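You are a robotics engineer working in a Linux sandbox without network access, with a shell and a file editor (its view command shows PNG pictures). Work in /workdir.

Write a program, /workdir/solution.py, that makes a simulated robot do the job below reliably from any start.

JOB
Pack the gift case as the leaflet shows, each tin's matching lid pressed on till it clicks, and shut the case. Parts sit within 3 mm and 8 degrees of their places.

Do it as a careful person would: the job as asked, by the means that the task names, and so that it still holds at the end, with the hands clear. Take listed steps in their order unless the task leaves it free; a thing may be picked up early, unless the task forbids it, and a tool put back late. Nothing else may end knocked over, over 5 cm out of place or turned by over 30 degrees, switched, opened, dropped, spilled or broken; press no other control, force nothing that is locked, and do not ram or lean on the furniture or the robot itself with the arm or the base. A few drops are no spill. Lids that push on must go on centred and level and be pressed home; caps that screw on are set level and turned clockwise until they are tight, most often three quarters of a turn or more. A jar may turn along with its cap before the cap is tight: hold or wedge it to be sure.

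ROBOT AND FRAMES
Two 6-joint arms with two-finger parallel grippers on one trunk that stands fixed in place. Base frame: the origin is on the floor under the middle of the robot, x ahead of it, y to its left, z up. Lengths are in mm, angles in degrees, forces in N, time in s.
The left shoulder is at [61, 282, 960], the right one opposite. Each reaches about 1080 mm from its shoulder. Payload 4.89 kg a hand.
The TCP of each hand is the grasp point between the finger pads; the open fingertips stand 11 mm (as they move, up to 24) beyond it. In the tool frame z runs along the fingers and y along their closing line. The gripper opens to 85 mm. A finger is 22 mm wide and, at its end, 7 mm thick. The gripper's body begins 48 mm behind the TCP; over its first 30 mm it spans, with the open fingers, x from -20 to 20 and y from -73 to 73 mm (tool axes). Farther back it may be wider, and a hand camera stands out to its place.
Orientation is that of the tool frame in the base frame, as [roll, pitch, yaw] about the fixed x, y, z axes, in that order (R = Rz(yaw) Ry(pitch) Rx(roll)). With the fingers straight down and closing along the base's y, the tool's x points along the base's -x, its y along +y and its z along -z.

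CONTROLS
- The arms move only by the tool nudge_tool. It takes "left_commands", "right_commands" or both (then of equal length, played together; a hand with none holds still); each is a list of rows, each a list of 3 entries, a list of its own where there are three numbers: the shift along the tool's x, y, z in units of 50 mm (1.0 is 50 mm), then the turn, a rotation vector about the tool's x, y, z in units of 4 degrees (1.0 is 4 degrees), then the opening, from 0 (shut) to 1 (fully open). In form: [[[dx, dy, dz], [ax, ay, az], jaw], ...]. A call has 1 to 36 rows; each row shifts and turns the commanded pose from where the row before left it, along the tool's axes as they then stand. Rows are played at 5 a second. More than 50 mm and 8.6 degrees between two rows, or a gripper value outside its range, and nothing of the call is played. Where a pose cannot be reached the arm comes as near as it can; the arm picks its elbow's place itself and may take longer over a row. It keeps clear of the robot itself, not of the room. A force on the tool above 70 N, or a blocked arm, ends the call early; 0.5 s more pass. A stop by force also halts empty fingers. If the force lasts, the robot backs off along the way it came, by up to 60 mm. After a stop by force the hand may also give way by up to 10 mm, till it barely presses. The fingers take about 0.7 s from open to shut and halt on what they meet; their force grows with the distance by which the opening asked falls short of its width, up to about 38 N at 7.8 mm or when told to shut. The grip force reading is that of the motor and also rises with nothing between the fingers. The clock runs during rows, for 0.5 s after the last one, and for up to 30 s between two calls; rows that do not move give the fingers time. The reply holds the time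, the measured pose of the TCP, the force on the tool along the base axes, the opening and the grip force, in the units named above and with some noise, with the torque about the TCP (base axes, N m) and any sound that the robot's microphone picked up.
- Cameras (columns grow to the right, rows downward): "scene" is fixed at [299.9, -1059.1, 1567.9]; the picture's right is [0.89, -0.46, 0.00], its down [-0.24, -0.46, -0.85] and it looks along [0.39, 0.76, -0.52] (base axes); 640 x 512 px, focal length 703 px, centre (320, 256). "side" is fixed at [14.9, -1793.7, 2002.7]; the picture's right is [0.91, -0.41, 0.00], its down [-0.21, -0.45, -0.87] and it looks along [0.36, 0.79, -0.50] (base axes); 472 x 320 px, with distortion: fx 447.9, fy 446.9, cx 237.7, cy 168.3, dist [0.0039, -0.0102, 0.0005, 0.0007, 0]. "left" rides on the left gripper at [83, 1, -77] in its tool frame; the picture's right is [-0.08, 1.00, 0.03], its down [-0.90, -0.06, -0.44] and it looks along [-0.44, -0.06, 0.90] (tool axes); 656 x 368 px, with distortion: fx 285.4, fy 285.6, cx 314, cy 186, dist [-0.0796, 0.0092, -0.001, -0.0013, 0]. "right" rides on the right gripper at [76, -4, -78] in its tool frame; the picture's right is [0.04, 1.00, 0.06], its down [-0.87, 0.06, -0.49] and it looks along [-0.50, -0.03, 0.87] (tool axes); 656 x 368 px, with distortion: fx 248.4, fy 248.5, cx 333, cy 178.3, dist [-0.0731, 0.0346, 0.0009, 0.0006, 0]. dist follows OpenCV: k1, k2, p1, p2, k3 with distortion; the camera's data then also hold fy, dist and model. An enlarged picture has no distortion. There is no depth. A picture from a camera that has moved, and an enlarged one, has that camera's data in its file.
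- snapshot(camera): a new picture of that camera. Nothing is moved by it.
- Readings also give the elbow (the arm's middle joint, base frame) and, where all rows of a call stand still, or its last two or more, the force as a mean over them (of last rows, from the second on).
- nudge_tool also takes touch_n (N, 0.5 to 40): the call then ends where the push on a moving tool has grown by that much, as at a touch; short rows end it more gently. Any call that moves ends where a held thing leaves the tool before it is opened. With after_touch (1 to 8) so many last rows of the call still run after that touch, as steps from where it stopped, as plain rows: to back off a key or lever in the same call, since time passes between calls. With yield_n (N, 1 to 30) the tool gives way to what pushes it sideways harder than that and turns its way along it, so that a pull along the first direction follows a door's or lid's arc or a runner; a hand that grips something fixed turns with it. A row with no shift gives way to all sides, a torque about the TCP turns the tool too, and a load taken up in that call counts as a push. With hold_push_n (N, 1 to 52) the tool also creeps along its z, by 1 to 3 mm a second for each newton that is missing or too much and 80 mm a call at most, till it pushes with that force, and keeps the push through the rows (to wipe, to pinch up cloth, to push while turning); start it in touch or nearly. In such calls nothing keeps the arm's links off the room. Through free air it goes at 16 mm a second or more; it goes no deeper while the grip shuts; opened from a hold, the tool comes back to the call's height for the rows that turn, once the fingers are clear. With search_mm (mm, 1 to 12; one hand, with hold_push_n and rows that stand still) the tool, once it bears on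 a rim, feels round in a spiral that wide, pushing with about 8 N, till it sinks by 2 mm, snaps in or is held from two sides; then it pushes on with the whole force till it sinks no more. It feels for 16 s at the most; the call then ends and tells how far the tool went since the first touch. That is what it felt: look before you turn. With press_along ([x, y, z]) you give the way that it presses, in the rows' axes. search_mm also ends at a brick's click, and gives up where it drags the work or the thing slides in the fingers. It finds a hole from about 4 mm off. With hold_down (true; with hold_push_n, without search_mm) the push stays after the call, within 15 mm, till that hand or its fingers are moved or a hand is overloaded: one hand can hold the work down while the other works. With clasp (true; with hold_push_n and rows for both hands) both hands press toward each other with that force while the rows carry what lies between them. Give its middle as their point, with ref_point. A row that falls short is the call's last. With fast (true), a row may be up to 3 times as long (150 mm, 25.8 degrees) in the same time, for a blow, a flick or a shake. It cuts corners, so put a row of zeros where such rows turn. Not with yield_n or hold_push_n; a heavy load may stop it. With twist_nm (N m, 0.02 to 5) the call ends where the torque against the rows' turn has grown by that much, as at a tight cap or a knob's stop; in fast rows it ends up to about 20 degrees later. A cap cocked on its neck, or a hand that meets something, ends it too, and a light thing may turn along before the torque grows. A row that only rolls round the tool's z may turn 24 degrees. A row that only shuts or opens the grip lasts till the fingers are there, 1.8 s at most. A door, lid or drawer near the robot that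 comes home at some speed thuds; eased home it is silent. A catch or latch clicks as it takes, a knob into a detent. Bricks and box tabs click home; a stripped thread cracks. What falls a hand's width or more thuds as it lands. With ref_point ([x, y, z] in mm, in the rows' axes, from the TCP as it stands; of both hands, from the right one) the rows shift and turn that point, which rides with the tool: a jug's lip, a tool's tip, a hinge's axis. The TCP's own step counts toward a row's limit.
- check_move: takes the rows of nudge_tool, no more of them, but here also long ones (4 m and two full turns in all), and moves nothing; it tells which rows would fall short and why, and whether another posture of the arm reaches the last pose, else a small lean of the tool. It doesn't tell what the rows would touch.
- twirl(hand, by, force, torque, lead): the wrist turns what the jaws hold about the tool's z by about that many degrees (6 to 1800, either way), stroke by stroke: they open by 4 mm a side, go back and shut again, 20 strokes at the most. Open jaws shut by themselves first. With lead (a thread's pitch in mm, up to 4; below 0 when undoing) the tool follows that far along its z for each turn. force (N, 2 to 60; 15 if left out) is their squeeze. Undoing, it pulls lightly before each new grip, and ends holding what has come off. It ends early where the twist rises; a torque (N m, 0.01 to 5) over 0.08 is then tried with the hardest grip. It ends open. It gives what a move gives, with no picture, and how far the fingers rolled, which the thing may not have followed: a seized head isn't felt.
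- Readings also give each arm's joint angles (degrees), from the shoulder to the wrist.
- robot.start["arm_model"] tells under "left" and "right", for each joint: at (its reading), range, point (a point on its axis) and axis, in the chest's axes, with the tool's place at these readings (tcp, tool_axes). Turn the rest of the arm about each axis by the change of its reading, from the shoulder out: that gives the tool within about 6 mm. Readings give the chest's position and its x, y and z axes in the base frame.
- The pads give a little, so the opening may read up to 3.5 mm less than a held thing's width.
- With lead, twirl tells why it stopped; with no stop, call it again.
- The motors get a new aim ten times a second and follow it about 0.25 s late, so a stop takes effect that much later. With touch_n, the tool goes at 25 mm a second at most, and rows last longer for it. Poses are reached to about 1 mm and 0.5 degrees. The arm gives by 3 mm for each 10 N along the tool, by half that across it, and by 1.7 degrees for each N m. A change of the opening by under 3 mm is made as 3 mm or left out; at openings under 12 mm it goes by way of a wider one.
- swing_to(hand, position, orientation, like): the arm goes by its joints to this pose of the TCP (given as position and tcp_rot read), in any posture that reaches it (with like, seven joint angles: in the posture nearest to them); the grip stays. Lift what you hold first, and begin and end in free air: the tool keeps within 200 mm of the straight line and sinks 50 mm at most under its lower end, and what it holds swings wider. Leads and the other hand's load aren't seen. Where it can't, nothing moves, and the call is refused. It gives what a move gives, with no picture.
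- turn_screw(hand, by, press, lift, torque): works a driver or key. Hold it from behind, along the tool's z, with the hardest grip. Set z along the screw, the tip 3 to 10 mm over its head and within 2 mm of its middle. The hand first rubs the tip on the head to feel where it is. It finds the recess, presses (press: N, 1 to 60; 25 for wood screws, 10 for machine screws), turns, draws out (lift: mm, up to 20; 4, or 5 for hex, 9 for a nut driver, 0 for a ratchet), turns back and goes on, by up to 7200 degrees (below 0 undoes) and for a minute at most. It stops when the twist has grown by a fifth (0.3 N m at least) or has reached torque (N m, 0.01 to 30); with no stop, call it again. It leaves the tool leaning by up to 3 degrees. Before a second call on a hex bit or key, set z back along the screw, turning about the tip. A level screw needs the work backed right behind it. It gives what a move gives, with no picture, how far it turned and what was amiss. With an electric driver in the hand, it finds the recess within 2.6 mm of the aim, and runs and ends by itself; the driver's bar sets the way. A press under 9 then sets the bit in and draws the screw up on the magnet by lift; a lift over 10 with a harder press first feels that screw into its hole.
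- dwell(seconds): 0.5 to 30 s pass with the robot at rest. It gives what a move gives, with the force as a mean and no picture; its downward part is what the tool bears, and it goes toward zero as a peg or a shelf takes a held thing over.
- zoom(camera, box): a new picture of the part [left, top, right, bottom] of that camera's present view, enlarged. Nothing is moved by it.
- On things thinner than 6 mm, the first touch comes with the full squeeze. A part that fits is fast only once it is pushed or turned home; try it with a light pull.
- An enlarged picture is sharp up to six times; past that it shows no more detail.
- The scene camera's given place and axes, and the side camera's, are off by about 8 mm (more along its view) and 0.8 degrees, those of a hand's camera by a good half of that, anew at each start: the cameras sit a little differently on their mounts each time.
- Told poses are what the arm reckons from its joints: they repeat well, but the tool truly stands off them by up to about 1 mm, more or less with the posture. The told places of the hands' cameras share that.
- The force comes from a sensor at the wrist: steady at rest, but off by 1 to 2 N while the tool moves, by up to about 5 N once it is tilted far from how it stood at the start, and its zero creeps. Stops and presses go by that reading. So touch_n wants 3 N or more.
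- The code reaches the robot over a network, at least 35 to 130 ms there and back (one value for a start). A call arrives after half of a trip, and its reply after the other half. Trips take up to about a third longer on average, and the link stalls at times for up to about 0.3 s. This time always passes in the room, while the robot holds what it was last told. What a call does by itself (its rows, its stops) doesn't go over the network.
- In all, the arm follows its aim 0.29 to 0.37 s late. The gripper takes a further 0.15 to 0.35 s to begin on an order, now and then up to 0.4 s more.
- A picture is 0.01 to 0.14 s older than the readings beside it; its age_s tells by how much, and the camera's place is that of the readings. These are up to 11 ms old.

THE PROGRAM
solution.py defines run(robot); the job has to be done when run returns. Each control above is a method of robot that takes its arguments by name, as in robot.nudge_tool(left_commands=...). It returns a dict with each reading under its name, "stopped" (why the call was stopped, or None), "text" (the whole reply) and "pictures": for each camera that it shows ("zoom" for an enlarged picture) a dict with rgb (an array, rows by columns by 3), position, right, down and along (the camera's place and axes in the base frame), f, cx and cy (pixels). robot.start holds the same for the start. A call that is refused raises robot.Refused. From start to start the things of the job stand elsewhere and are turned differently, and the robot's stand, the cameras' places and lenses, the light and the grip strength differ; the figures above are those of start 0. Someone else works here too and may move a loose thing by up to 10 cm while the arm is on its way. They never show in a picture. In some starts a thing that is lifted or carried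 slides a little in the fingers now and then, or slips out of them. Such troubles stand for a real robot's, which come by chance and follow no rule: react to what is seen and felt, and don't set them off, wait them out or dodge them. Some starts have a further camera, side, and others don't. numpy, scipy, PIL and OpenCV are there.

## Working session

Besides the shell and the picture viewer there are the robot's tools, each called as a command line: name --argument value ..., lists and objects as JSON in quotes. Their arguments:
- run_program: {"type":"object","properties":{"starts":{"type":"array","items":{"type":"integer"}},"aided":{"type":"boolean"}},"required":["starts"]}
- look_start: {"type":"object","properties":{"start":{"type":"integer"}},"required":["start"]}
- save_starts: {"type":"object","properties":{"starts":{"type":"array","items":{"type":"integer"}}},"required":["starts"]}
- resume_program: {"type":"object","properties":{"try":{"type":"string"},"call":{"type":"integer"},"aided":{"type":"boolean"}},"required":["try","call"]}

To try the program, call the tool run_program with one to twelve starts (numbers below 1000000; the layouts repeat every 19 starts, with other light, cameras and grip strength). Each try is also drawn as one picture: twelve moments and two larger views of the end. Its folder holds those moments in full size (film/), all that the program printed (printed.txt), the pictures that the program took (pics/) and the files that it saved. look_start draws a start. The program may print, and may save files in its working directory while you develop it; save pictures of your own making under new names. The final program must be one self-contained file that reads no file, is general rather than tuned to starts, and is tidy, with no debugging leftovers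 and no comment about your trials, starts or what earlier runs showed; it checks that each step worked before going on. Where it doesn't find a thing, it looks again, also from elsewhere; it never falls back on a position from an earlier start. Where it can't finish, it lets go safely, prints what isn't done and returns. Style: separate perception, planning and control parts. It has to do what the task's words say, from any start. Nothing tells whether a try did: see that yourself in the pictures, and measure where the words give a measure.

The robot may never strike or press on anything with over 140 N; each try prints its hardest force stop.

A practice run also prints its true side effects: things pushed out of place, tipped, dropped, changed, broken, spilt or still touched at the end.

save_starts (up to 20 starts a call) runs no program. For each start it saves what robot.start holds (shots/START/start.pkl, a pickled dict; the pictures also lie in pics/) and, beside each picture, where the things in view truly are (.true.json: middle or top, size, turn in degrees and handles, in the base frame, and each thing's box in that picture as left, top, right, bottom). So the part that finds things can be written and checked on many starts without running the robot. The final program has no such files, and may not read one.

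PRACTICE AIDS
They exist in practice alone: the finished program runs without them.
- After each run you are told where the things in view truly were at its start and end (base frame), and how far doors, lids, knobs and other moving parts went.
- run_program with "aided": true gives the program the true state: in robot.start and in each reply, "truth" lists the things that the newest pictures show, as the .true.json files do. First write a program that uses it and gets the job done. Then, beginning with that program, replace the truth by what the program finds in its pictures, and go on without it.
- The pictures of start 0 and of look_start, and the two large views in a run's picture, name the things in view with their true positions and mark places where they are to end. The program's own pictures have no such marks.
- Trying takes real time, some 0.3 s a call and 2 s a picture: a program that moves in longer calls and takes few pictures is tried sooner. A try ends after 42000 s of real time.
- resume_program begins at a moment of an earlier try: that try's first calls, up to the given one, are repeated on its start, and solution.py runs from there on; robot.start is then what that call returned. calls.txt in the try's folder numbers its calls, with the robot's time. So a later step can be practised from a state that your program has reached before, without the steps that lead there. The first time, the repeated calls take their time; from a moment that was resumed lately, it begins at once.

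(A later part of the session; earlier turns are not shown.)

```bash
cd /workdir && ls -la . src exp && wc -l src/*.py
```

```text
.:
total 68
drwxr-xr-x  9 agent agent  4096 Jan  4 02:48 .
drwxr-xr-x 22 root  root   4096 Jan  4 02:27 ..
drwxr-xr-x  2 agent agent  4096 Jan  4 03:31 exp
-rw-r--r--  1 agent agent   666 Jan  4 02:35 mont.py
drwxr-xr-x  2 agent agent  4096 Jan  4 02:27 pics
drwxr-xr-x 27 agent agent  4096 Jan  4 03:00 runs
drwxr-xr-x 22 agent agent  4096 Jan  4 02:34 shots
-rw-r--r--  1 agent agent 18415 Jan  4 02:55 solution.py
drwxr-xr-x  2 agent agent  4096 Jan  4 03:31 src
drwxr-xr-x  3 agent agent  4096 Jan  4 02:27 start0
-rw-r--r--  1 agent agent   783 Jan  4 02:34 tr.py
drwxr-xr-x  2 agent agent  4096 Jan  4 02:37 view

exp:
total 248
drwxr-xr-x 2 agent agent   4096 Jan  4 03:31 .
drwxr-xr-x 9 agent agent   4096 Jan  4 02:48 ..
-rw-r--r-- 1 agent agent    549 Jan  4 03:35 a.txt
-rw-r--r-- 1 agent agent    585 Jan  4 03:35 b.txt
-rw-r--r-- 1 agent agent  11818 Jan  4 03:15 calib.pkl
-rw-r--r-- 1 agent agent    768 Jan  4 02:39 cam.py
-rw-r--r-- 1 agent agent   2968 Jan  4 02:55 collect.py
-rw-r--r-- 1 agent agent   1544 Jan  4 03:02 data.py
-rw-r--r-- 1 agent agent   1443 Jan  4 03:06 dev.py
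-rw-r--r-- 1 agent agent   1226 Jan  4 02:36 e1.py
-rw-r--r-- 1 agent agent   1926 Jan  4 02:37 e2.py
-rw-r--r-- 1 agent agent   1683 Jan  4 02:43 e3.py
-rw-r--r-- 1 agent agent    934 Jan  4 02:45 e4.py
-rw-r--r-- 1 agent agent 144261 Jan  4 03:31 layouts.pkl
-rw-r--r-- 1 agent agent   2410 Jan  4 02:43 lib.py
-rw-r--r-- 1 agent agent   2882 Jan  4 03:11 mounts.pkl
-rw-r--r-- 1 agent agent   2102 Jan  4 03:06 t1.py
-rw-r--r-- 1 agent agent   1610 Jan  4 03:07 t2.py
-rw-r--r-- 1 agent agent   2276 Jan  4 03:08 t3.py
-rw-r--r-- 1 agent agent   1359 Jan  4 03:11 t4.py
-rw-r--r-- 1 agent agent   2739 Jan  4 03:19 t5.py
-rw-r--r-- 1 agent agent   2405 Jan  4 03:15 t6.py
-rw-r--r-- 1 agent agent   1214 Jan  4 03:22 t7.py
-rw-r--r-- 1 agent agent    707 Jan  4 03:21 t8.py
-rw-r--r-- 1 agent agent   2227 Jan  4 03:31 t9.py

src:
total 76
drwxr-xr-x 2 agent agent  4096 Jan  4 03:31 .
drwxr-xr-x 9 agent agent  4096 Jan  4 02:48 ..
-rw-r--r-- 1 agent agent  8707 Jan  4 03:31 a_base.py
-rw-r--r-- 1 agent agent 10606 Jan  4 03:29 b_view.py
-rw-r--r-- 1 agent agent  7284 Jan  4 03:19 b_view2.py
-rw-r--r-- 1 agent agent  6917 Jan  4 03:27 b_view3.py
-rw-r--r-- 1 agent agent  3492 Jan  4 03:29 b_view4.py
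-rw-r--r-- 1 agent agent  5975 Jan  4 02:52 c_plan.py
-rw-r--r-- 1 agent agent 10146 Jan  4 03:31 c_plan2.py
-rw-r--r-- 1 agent agent  2459 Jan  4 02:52 d_control.py
  245 src/a_base.py
  205 src/b_view.py
  129 src/b_view2.py
  129 src/b_view3.py
   59 src/b_view4.py
  111 src/c_plan.py
  214 src/c_plan2.py
   60 src/d_control.py
 1152 total
```

```bash
cd /workdir && cat src/a_base.py src/d_control.py
```

```text
"""Pack the five-teas gift case as its leaflet shows, and shut it.

The file has five parts: shared geometry, perception, planning, control and
the job itself. Lengths are in mm, angles in degrees, frames are 4x4 matrices.
"""
import itertools
from dataclasses import dataclass, replace

import cv2
import numpy as np
from scipy.optimize import linear_sum_assignment
from scipy.spatial.transform import Rotation

# =============================================================================
# Geometry and the product's proportions
# =============================================================================

UP = np.array([0.0, 0.0, 1.0])
FINGERS_DOWN = np.diag([-1.0, 1.0, -1.0])
OVERTURN = np.diag([-1.0, 1.0, -1.0, 1.0])
WORK_SPACE = ((420.0, 1200.0), (-850.0, 850.0), (690.0, 850.0))

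# Nominal sizes; the true ones are these times one scale, which is measured.
# The case's frame lies in the middle of the insert's top, y toward the hinge.
CASE_SIZE = np.array([214.0, 194.0, 28.0])
COVER_DEPTH = 32.0
COVER_OPEN = 110.0
POCKETS = [(x, y) for y in (58.0, -8.0) for x in (-66.0, 0.0, 66.0)]
POCKET_RADIUS = 23.75
POCKET_DEPTH = 22.0
TIMER_POCKET = (72.0, -66.0)
TIMER_POCKET_RADIUS = 12.75
SLOT = (-30.0, -66.0)
SLOT_SIZE = (123.0, 35.0)
SLOT_DEPTH = 9.0
PART_SIZE = {"tin": (46.0, 46.0, 46.0), "lid": (51.2, 51.2, 12.0), "infuser": (46.0, 46.0, 44.0),
             "timer": (24.0, 24.0, 50.0), "scoop": (120.0, 32.0, 18.0)}
LID_PLATE = 2.0
COLOURS = ("white", "blue", "yellow", "red", "green")


def unit(vector):
    return vector / np.maximum(np.linalg.norm(vector, axis=-1, keepdims=True), 1e-9)


def wrap(angle):
    return (angle + 180.0) % 360.0 - 180.0


def heading_of(vector):
    return np.degrees(np.arctan2(vector[..., 1], vector[..., 0]))


def angle_between(a, b):
    return np.degrees(np.arccos(np.clip(np.sum(unit(a) * unit(b), axis=-1), -1.0, 1.0)))


def turned(axes, angles):
    return Rotation.from_euler(axes, angles, degrees=True).as_matrix()


def frame(origin, rotation=np.eye(3)):
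    origin = np.asarray(origin, float)
    result = np.zeros(np.broadcast_shapes(origin.shape[:-1], rotation.shape[:-2]) + (4, 4))
    result[..., :3, :3], result[..., :3, 3], result[..., 3, 3] = rotation, origin, 1.0
    return result


def carry(pose, points):
    """Points given in a frame (or in each of many frames), in the base frame."""
    moved = np.asarray(points, float) @ np.swapaxes(pose[..., :3, :3], -1, -2)
    return moved + (pose[..., None, :3, 3] if np.ndim(points) > 1 else pose[..., :3, 3])


def shifted(pose, shift):
    return frame(pose[..., :3, 3] + shift, pose[..., :3, :3])


def stepped(pose, step):
    """A frame after a shift along, and a turn about, its own axes."""
    return pose @ frame(step[:3], Rotation.from_rotvec(step[3:6], degrees=True).as_matrix())


def tool_rotation(yaw, tilt, slope=0.0):
    """The tool's axes. Tilt is about the closing line; the fingers lean toward the heading yaw."""
    return turned("ZXY", np.stack(np.broadcast_arrays(yaw, slope, -tilt), -1)) @ FINGERS_DOWN


def tool_angles(pose):
    """Yaw, tilt and slope of a tool frame."""
    angles = Rotation.from_matrix(pose[..., :3, :3] @ FINGERS_DOWN).as_euler("ZXY", degrees=True)
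    return angles[..., 0], -angles[..., 2], angles[..., 1]


def fingertip(opening):
    """How far the fingertips stand beyond the TCP; they swing on 57 mm links."""
    return 24.3 - 57.15 * (1.0 - np.sqrt(1.0 - (opening / 114.3 - 0.1) ** 2))


@dataclass
class Solid:
    """A box, or a cylinder along its z, centred in its frame."""
    pose: np.ndarray
    size: np.ndarray
    is_round: bool = False

    def distance(self, points):
        local = (points - self.pose[:3, 3]) @ self.pose[:3, :3]
        excess = np.abs(local) - np.asarray(self.size) / 2
        if self.is_round:
            excess = excess[..., 1:]
            excess[..., 0] = np.hypot(local[..., 0], local[..., 1]) - self.size[0] / 2
        return np.linalg.norm(np.maximum(excess, 0.0), axis=-1) + np.minimum(excess.max(-1), 0.0)

    def hides(self, points, eye):
        """Which of the points have this solid between them and the eye."""
        half = np.asarray(self.size) / 2
        start = (points - self.pose[:3, 3]) @ self.pose[:3, :3]
        ray = (eye - points) @ self.pose[:3, :3] + 1e-9
        bounds = np.sort([(-half - start) / ray, (half - start) / ray], axis=0)
        enter, leave = bounds[0].max(-1), bounds[1].min(-1)
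        if self.is_round:
            span = np.sum(ray[..., :2] ** 2, -1)
            middle = -np.sum(start[..., :2] * ray[..., :2], -1) / span
            outside = (np.sum(start[..., :2] ** 2, -1) - half[0] ** 2) / span
            chord = np.sqrt(np.maximum(middle ** 2 - outside, 0.0))
            enter, leave = np.maximum(enter, middle - chord), np.minimum(leave, middle + chord)
        return np.maximum(enter, 0.005) < np.minimum(leave, 1.0)


@dataclass(eq=False)
class Part:
    """One loose part. Its frame is in its middle, z up as it is to be packed."""
    kind: str
    colour: str
    scale: float
    pocket: tuple = None
    pose: np.ndarray = None
    packed: bool = False

    def __str__(self):
        return f"{self.colour} {self.kind}"

    @property
    def size(self):
        return np.array(PART_SIZE[self.kind]) * self.scale

    @property
    def is_round(self):
        return self.kind != "scoop"

    def solid(self):
        return Solid(self.pose, self.size, self.is_round)

    def half_height(self, rotation):
        """How far the part reaches below its middle when it is turned so."""
        upward = np.abs(rotation[..., 2, :3])
        if self.is_round:
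            level = np.hypot(upward[..., 0], upward[..., 1])
            return (level * self.size[0] + upward[..., 2] * self.size[2]) / 2
        return upward @ self.size / 2


@dataclass
class Case:
    """The gift case; its hinged lid is called the cover here."""
    pose: np.ndarray
    scale: float
    cover_angle: float = COVER_OPEN

    @property
    def top(self):
        return self.pose[2, 3]

    @property
    def table(self):
        return self.top - CASE_SIZE[2] * self.scale

    def at(self, x, y, z):
        """The frame at a nominal place of the case."""
        return self.pose @ frame(np.array([x, y, z]) * self.scale)

    def seat(self, part):
        """The frame that a part has once it is packed."""
        half = PART_SIZE[part.kind][2] / 2
        if part.kind == "lid":
            return self.at(*part.pocket, PART_SIZE["tin"][2] - POCKET_DEPTH + LID_PLATE - half)
        return self.at(*part.pocket, half - (POCKET_DEPTH if part.is_round else SLOT_DEPTH))

    def hinge(self, angle):
        """The cover's frame: on the hinge, with the case's axes when it is shut."""
        return self.at(0.0, CASE_SIZE[1] / 2, 0.0) @ frame([0, 0, 0], turned("x", -angle))

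    def body(self):
        return Solid(self.at(0.0, 0.0, -CASE_SIZE[2] / 2), CASE_SIZE * self.scale)

    def cover(self):
        size = np.array([*CASE_SIZE[:2], COVER_DEPTH]) * self.scale
        return Solid(self.hinge(self.cover_angle) @ frame(size * [0.0, -0.5, 0.5]), size)

    def walls(self):
        """The cover's sides; its top is a clear window."""
        cover = self.cover()
        return [Solid(cover.pose @ frame(cover.size * axis * side), cover.size * (1.0 - 0.98 * axis))
                for axis in np.eye(3)[:2] for side in (-0.49, 0.49)]


def slab(height):
    """All that lies under a height."""
    return Solid(frame([0.0, 0.0, height - 500.0]), np.array([6000.0, 6000.0, 1000.0]))


@dataclass
class Bench:
    """What is known of the things on the bench. extent is a polygon that surely lies on its top."""
    case: Case
    sheet: Solid
    parts: list
    extent: np.ndarray = None

    @property
    def skyline(self):
        """The height that neither loose nor packed parts stand above."""
        return self.case.table + 54.0 * self.case.scale

    def floors(self):
        return [slab(self.case.table), self.case.body()]

    def uprights(self):
        return [self.case.cover(), self.sheet]

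    def others(self, part):
        """The other parts, but for the tin that a lid belongs on."""
        return [other.solid() for other in self.parts if other is not part and other.pose is not None
                and not (other.packed and other.pocket == part.pocket)]

    def screens(self, part):
        """What may hide a part from sight."""
        return [self.case.body(), *self.case.walls(), self.sheet, *self.others(part)]

    def lift(self, part, pose):
        """How far a part has to rise from the pose to be carried."""
        return max(30.0, self.skyline + 9.0 - pose[2, 3] + part.half_height(pose))


# =============================================================================
# Control
# =============================================================================


class Trouble(Exception):
    """A step did not work out."""


class Arm:
    """One arm with its hand and its camera."""

    def __init__(self, robot, side):
        self.robot, self.side, self.reading = robot, side, robot.start
        self.jaw = min(1.0, self.opening / FULL_OPENING)
        self.sounds = ""
        camera = np.linalg.inv(self.pose) @ camera_frame(robot.start["pictures"][side])
        self.model = ArmModel(robot.start["arm_model"][side], np.array(robot.start["chest position"]), camera)

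    @property
    def pose(self):
        return frame(self.reading[self.side + "_position"], turned("xyz", self.reading[self.side + "_tcp_rot"]))

    @property
    def opening(self):
        return self.reading[self.side + "_opening"]

    @property
    def force(self):
        return np.array(self.reading[self.side + "_wrist_force"])

    def play(self, poses, **options):
        """Go through the tool frames, one a row. Returns why the move was stopped, or None."""
        rows = []
        for before, after in zip([self.pose, *poses], poses):
            step = np.linalg.inv(before) @ after
            turn = Rotation.from_matrix(step[:3, :3]).as_rotvec(degrees=True)
            rows.append([(step[:3, 3] / 50.0).tolist(), (turn / 4.0).tolist(), self.jaw])
        for first in range(0, len(rows), 36):
            self.reading = self.robot.nudge_tool(**{self.side + "_commands": rows[first:first + 36]}, **options)
            self.sounds += str(self.reading.get("heard", ""))
            if self.reading["stopped"]:
                return self.reading["stopped"]
        return None

    def move(self, *waypoints, step=40.0, **options):
        """Go along straight lines through the waypoints, with a soft start and end."""
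        poses = [self.pose]
        for waypoint in waypoints:
            poses += list(self.model.sweep(poses[-1], waypoint, step, 6.0))
        if len(poses) > 3 and step > 10.0:
            poses[-1:] = self.model.sweep(poses[-2], poses[-1], step / 2, 3.0)
            poses[1:2] = self.model.sweep(poses[0], poses[1], step / 2, 3.0)
        return self.play(poses[1:] + poses[-1:], **options)

    def set_opening(self, width):
        self.jaw = float(np.clip(width / FULL_OPENING, 0.0, 1.0))
        self.play([self.pose])
```

```bash
cd /workdir && cat src/c_plan.py src/c_plan2.py
```

```text
# =============================================================================
# Planning
# =============================================================================

FULL_OPENING = 85.0
LINK_RADIUS = 46.0


class ArmModel:
    """Reach and bulk of one arm, in the posture with the elbow up and the wrist down."""

    def __init__(self, model, chest, camera):
        points, axes = np.array(model["point"]) + chest, np.array(model["axis"])
        wrist = points[5] + axes[5] * ((points[6] - points[5]) @ axes[5])
        self.base = points[0]
        self.upper = np.linalg.norm(np.cross(points[3] - points[1], axes[1]))
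        self.fore = np.linalg.norm(np.cross(points[4] - points[3], axes[1]))
        self.offset = (wrist - self.base) @ axes[1]
        self.link = np.linalg.norm(wrist - points[5])
        self.hand = np.linalg.norm(np.array(model["tcp"]) + chest - wrist)
        self.camera = camera

    def posture(self, poses):
        """For tool frames: whether they are in reach, the last joint's angle, and the joints' places."""
        along = poses[:, :3, 2]
        wrist = poses[:, :3, 3] - self.hand * along
        spread = np.maximum(np.linalg.norm((wrist - self.base)[:, :2], axis=1), 150.0)
        heading = np.radians(heading_of(wrist - self.base)) - np.arcsin(self.offset / spread)
        ahead = np.stack([np.cos(heading), np.sin(heading), 0.0 * heading], -1)
        aside = np.cross(UP, ahead)
        link = unit(np.cross(along, aside))
        knuckle = wrist - self.link * link
        forearm_end = knuckle - self.offset * aside
        span = forearm_end - self.base
        stretch = np.linalg.norm(span, axis=1)
        foot = (stretch ** 2 + self.upper ** 2 - self.fore ** 2) / (2 * stretch)
        rise = np.sqrt(np.maximum(self.upper ** 2 - foot ** 2, 0.0))
        elbow = self.base + unit(span) * foot[:, None] + np.cross(unit(span), aside) * rise[:, None]
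        roll = np.degrees(np.arctan2(-np.sum(poses[:, :3, 1] * link, 1), -np.sum(poses[:, :3, 0] * link, 1)))
        in_reach = ((stretch < self.upper + self.fore - 7.0) & (np.sum(span * ahead, 1) > 220.0)
                    & (np.abs(roll) < 166.0) & (np.abs(np.sum(along * aside, 1)) < 0.92)
                    & (np.abs(heading) < 1.4))
        return in_reach, roll, (elbow, forearm_end, knuckle, wrist)

    def hand_balls(self, opening):
        """Balls (x, y, z, radius) in the tool frame that stand for the hand and its camera."""
        inner, tip = opening / 2, fingertip(opening)
        finger = [(x, inner + y, tip - z, 0.0) for x in (-11.0, 0.0, 11.0)
                  for y, z in ((0, 0), (7, 0), (13, 6), (0, 18), (13, 20), (14, 34))]
        finger += [(x, inner + 5, tip - 45, 8.0) for x in (-13.0, 13.0)]
        finger += [(0.0, inner + 18, tip - 46, 15.0), (0.0, 0.6 * inner + 37, tip - 67, 16.0),
                   (0.0, 0.22 * inner + 52, tip - 89, 16.0), (0.0, 20.0, -72.0, 24.0)]
        body = [(0.0, 0.0, -108.0, 43.0), (0.0, 0.0, -138.0, 44.0), (55.0, 0.0, -105.0, 14.0),
                (-44.0, 0.0, -82.0, 22.0), (-44.0, 0.0, -105.0, 22.0),
                (*carry(self.camera, [0.0, 0.0, -16.0]), 25.0)]
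        body += [(0.0, 0.0, -z, LINK_RADIUS) for z in (170.0, 200.0, 230.0, 260.0)]
        return np.vstack([finger, np.array(finger) * [1, -1, 1, 1], body])

    def clearance(self, poses, balls, solids):
        """The least gap between arm and solids for each tool frame; -inf where out of reach."""
        in_reach, _, joints = self.posture(poses)
        gaps = np.full(len(poses), -np.inf)
        links = [np.linspace(a[in_reach], b[in_reach], count, axis=1)
                 for a, b, count in zip(joints, joints[1:], (12, 5, 4))]
        centres = np.concatenate([carry(poses[in_reach], balls[:, :3])] + links, axis=1)
        radii = np.full(centres.shape[1], LINK_RADIUS)
        radii[:len(balls)] = balls[:, 3]
        gaps[in_reach] = np.min([(solid.distance(centres) - radii).min(1) for solid in solids], axis=0)
        return gaps

    def sweep(self, start, end, step, turn):
        """Tool frames from start to end, turning the way round that the wrist allows."""
        ends = np.array([start, end])
        yaw, tilt, slope = tool_angles(ends)
        roll = self.posture(ends)[1]
        state = np.column_stack([ends[:, :3, 3], roll + wrap(yaw - roll), tilt, slope])
        change = state[1] - state[0]
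        count = int(max(np.linalg.norm(change[:3]) / step, np.linalg.norm(change[3:]) / turn)) + 1
        states = np.linspace(state[0], state[1], count + 1)[1:]
        return frame(states[:, :3], tool_rotation(*states[:, 3:].T))


def route(model, start, goal, balls, solids):
    """Waypoints from start to goal on which the arm keeps clear of the solids, or None."""
    ends = model.clearance(np.array([start, goal]), balls, solids)
    margin = min([15.0, *(ends[np.isfinite(ends)] - 2.0)])

    def is_free(a, b):
        return model.clearance(model.sweep(a, b, 15.0, 5.0), balls, solids).min() >= margin

    def length(waypoints):
        places = np.array([start, *waypoints])[:, :3, 3]
        return np.linalg.norm(np.diff(places, axis=0), axis=1).sum() + 2.0 * places[:, 2].max()

    if is_free(start, goal):
        return [goal]
    random = np.random.default_rng(0)
    direct = np.array([start, *model.sweep(start, goal, 30.0, 10.0)])
    for spread in (60.0, 130.0, 220.0, 330.0):
        shifts = random.uniform([-1.2, -1.0, 0.0], [0.8, 1.0, 1.0], (80, 3)) * spread
        vias = shifted(random.choice(direct, 80), shifts)
        vias = vias[model.clearance(vias, balls, solids) >= margin]
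        outward = [via for via in vias if is_free(start, via)]
        inward = [via for via in vias if is_free(via, goal)]
        ways = [[a, goal] if np.array_equal(a, b) else [a, b, goal] for a in outward for b in inward]
        for way in sorted(ways, key=length)[:80]:
            if len(way) == 2 or is_free(way[0], way[1]):
                return way
    return None


# How far the fingertips reach down a part's side.
GRIP_DEPTH = {"tin": 19.0, "lid": 10.4, "infuser": 17.0, "timer": 21.0, "scoop": 7.6}
RELEASE_GAP = 3.0
PAD_HALF_WIDTH = 11.0


@dataclass
class Access:
    """A tool frame at a part, the shift from there up into free air, and the opening on that way."""
    cost: float
    tool: np.ndarray
    way: np.ndarray
    opening: float

    @property
    def hover(self):
        return shifted(self.tool, self.way)


@dataclass
class Transfer:
    """How an arm takes a part and sets it down at the target."""
    cost: float
    side: str
    pick: Access
    target: np.ndarray


def cheapest(plans):
    return min((plan for plan in plans if plan), key=lambda plan: plan.cost, default=None)


def alike(part, pose, step=10.0):
    """The frames in which the part looks as it does in this one."""
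    return pose @ frame([0, 0, 0], turned("z", np.arange(0.0, 360.0, step if part.is_round else 180.0)[:, None]))


def part_balls(part, held):
    """Points round a part that has this frame in the tool."""
    rims = [ring(part.size[0] / 2, z, count=12) if part.is_round else rectangle(part.size, z, spacing=30.0)
            for z in (-part.size[2] / 2, part.size[2] / 2)]
    return np.pad(carry(held, np.concatenate(rims)[:, 0]), ((0, 0), (0, 1)))


def tip_at(point, rotation, opening, cornering=1.0):
    """The tool frame with its fingertips' lowest part at the point: their edge, or in a tilt their corner."""
    rise = rotation[2, 0]
    anchor = rotation @ [-PAD_HALF_WIDTH * np.clip(rise * cornering, -1.0, 1.0), 0.0, fingertip(opening)]
    anchor[2] = rotation[2, 2] * fingertip(opening) - PAD_HALF_WIDTH * abs(rise)
    return frame(point - anchor, rotation)


def holds(part):
    """Ways to hold a part by its upper end, best first: costs and tool frames in the part's frame."""
    found = []
    for tilt, (depth, cornering, cost), along in itertools.product(
            range(-60, 51, 5), [(1.0, 1.5, 0.0), (1.0, 0.0, 25.0), (0.6, 1.5, 40.0)], [0] if part.is_round else [0, -25, 25]):
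        point = np.array([along, 0.0, part.size[2] / 2 - depth * GRIP_DEPTH[part.kind] * part.scale])
        found.append((cost + abs(tilt) + abs(along), tip_at(point, tool_rotation(0.0, tilt), part.size[1], cornering)))
    return sorted(found, key=lambda hold: hold[0])


def access(model, bench, part, poses, hold, lean=np.zeros(3), gap=RELEASE_GAP):
    """The best way for the hand to and from a part in one of the poses, or None."""
    opening = part.size[1] + 2 * gap
    way = (UP + lean) * bench.lift(part, poses[0])
    tools = poses @ hold
    opened = model.hand_balls(opening)
    hand = np.unique(np.vstack([opened, model.hand_balls(part.size[1])]), axis=0)
    tools = tools[(model.clearance(tools, hand, bench.floors()) > 0.8) & model.posture(shifted(tools, way))[0]]
    if not len(tools):
        return None
    laden = np.vstack([hand, part_balls(part, np.linalg.inv(hold)) - [0.0, 0.0, 0.0, 4.0]])
    path = np.concatenate([shifted(tools, way * share) for share in (0.0, 0.12, 0.3, 0.6, 1.0)])

    def room(balls, solids):
        return model.clearance(path, balls, solids).reshape(-1, len(tools)).min(0)

    to_parts, to_uprights = room(laden, bench.others(part)), room(laden, bench.uprights())
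    costs = (5.0 * np.maximum(9.0 - to_parts, 0.0) + 2.0 * np.maximum(18.0 - to_uprights, 0.0)
             + 0.03 * np.abs(model.posture(tools)[1]) + 20.0 * np.linalg.norm(lean) + 4.0 * (8.0 - gap))
    costs[(to_parts < 1.0) | (to_uprights < 3.0)] = np.inf
    if lean.any():
        costs[room(opened, [part.solid()]) < 2.0] = np.inf
    return Access(costs.min(), tools[np.argmin(costs)], way, opening) if np.isfinite(costs.min()) else None


def plan_transfer(models, bench, part, targets, by_foot=False):
    """The best way to bring a part to one of the targets, or None."""
    leans = [np.zeros(3), 0.7 * bench.case.pose[:3, 1], np.array([-0.5, 0.0, 0.0])]
    chosen, enough = None, np.inf
    for cost, hold in holds(part):
        if cost > enough:
            break
        hold = OVERTURN @ hold if by_foot else hold
        for side, model in models.items():
            place = access(model, bench, part, targets, hold)
            pick = None
            for lean in leans if place else []:
                pick = pick or cheapest(access(model, bench, part, alike(part, part.pose), hold, lean, gap)
                                        for gap in (8.0, 3.5))
            if pick:
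                chosen = cheapest([chosen, Transfer(cost + pick.cost + place.cost, side, pick,
                                                    place.tool @ np.linalg.inv(hold))])
                enough = min(enough, cost + 15.0)
    return chosen


def free_spots(bench, part):
    """Roomy spots on the bench, those first that both arms reach with ease."""
    spots = lattice((400.0, 800.0, 0.0), 20.0) + [np.mean(WORK_SPACE[0]), 0.0, bench.case.table + 10.0]
    spots = spots[[cv2.pointPolygonTest(bench.extent, spot[:2].tolist(), True) > 15.0 for spot in spots]]
    room = np.min([solid.distance(spots + UP * rise) for rise in (0.0, 100.0, 200.0)
                   for solid in [bench.case.body(), *bench.uprights(), *bench.others(part)]], axis=0) - part.size[0] / 2
    costs = np.hypot(spots[:, 0] - 700.0, spots[:, 1]) + 5.0 * np.maximum(70.0 - room, 0.0)
    costs[room < 20.0] = np.inf
    for _ in range(12):
        if np.isfinite(costs.min()):
            spot = spots[np.argmin(costs)]
            costs[np.linalg.norm(spots - spot, axis=1) < 70.0] = np.inf
            yield spot[:2]


def plan_step(models, bench, part):
    """The next transfer on a part's way to its seat, and whether it ends there.

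    Where no one hold does it, the part is set down on the bench in between:
    upright if that can be, and else after a first quarter turn.
    """
    seats = alike(part, bench.case.seat(part))
    direct = plan_transfer(models, bench, part, seats)
    if direct:
        return direct, True
    for rest in (np.eye(3), turned("y", 90.0)):
        upright = rest[2, 2] > 0.5
        if part.pose[2, 2] < -0.3 if upright else part.pose[2, 2] > 0.9:
            continue
        for spot in free_spots(bench, part):
            def resting(rotation):
                turns = turned("z", np.arange(0.0, 360.0, 15.0)[:, None]) @ rotation
                return frame([*spot, bench.case.table + part.half_height(rotation)], turns)

            targets = resting(rest) if upright else np.concatenate([resting(rest), resting(rest.T)])
            first = plan_transfer(models, bench, part, targets, by_foot=not upright and part.pose[2, 2] < 0.0)
            if first and plan_transfer(models, *supposing(bench, part, first.target), seats if upright else resting(np.eye(3))):
                return first, False
    return None, False


def supposing(bench, part, pose):
    """The bench and the part as they would be with the part in that pose."""
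    moved = replace(part, pose=pose)
    return replace(bench, parts=[moved if other is part else other for other in bench.parts]), moved


def plan_look(model, bench, point, distance, swing):
    """A tool frame that shows the point from a distance, turned by about swing from the arm's line, or None."""
    yaw, tilt = (grid.ravel() for grid in np.meshgrid(np.arange(-180.0, 180.0, 10.0), np.arange(-30.0, 36.0, 5.0)))
    rotations = tool_rotation(yaw, tilt)
    tools = frame(point - rotations @ carry(model.camera, [0.0, -0.1 * distance, distance]), rotations)
    eyes = (tools @ model.camera)[:, :3, 3]
    hidden = np.mean([bench.case.cover().hides(eyes, point + shift) for shift in lattice((25.0, 25.0, 0.0), 25.0)], axis=0)
    costs = np.abs(wrap(yaw - swing - heading_of(point - model.base))) + 2.0 * np.abs(tilt + 5.0) + 150.0 * hidden
    costs[model.clearance(tools, model.hand_balls(FULL_OPENING), [slab(bench.skyline), *bench.uprights()]) < 25.0] = np.inf
    return tools[np.argmin(costs)] if np.isfinite(costs.min()) else None


@dataclass
class Sweep:
    """The tool frames on which shut fingertips lead the cover down."""
    cost: float
    side: str
    tools: np.ndarray


def plan_sweep(models, bench):
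    """The fingertips go round the hinge from behind the cover; nothing but they may meet it."""
    case = bench.case
    arc = np.arange(case.cover_angle + 18.0, 6.0, -4.0)
    tip = np.array([0.0, 0.0, fingertip(0.0)])
    sweeps = []
    for (side, model), across in itertools.product(models.items(), (0.0, -45.0, 45.0, -85.0, 85.0)):
        points = np.array([carry(case.hinge(angle), np.array([across, -170.0, COVER_DEPTH]) * case.scale) for angle in arc])
        hand = model.hand_balls(0.0)
        rest = hand[hand[:, 2] < tip[2] - 50.0]
        for yaw, tilt in itertools.product(range(-180, 180, 15), range(-40, 41, 5)):
            rotation = tool_rotation(yaw, tilt)
            tools = frame(points - rotation @ tip, rotation)
            in_reach, roll, _ = model.posture(tools)
            inward = rotation[:, 2] @ case.pose[:3, :3]
            lean = np.degrees(np.arctan2(inward[1], -inward[2]))
            cost = (0.2 * abs(across) + 0.3 * abs(tilt) + abs(lean + 15.0) + 0.02 * abs(roll[0])
                    + 25.0 * abs(rotation[:, 1] @ case.pose[:3, 1]))
            if in_reach.all() and lean < 28.0:
                sweeps.append((Sweep(cost, side, tools), hand, rest))
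    for sweep, hand, rest in sorted(sweeps, key=lambda entry: entry[0].cost):
        model = models[sweep.side]
        if (model.clearance(sweep.tools[:1], hand, [case.cover()])[0] > 6.0
                and model.clearance(sweep.tools, hand, [bench.sheet, slab(bench.skyline)]).min() > 8.0
                and leads_by_fingers(model, case, sweep.tools, hand, rest)):
            return sweep
    return None


def leads_by_fingers(model, case, tools, hand, rest):
    pushed = replace(case)
    for tool in tools[:, None]:
        while pushed.cover_angle > 0.0 and model.clearance(tool, hand, [pushed.cover()])[0] < 0.0:
            pushed.cover_angle -= 0.5
        if model.clearance(tool, rest, [pushed.cover()])[0] < 6.0:
            return False
    return True
```

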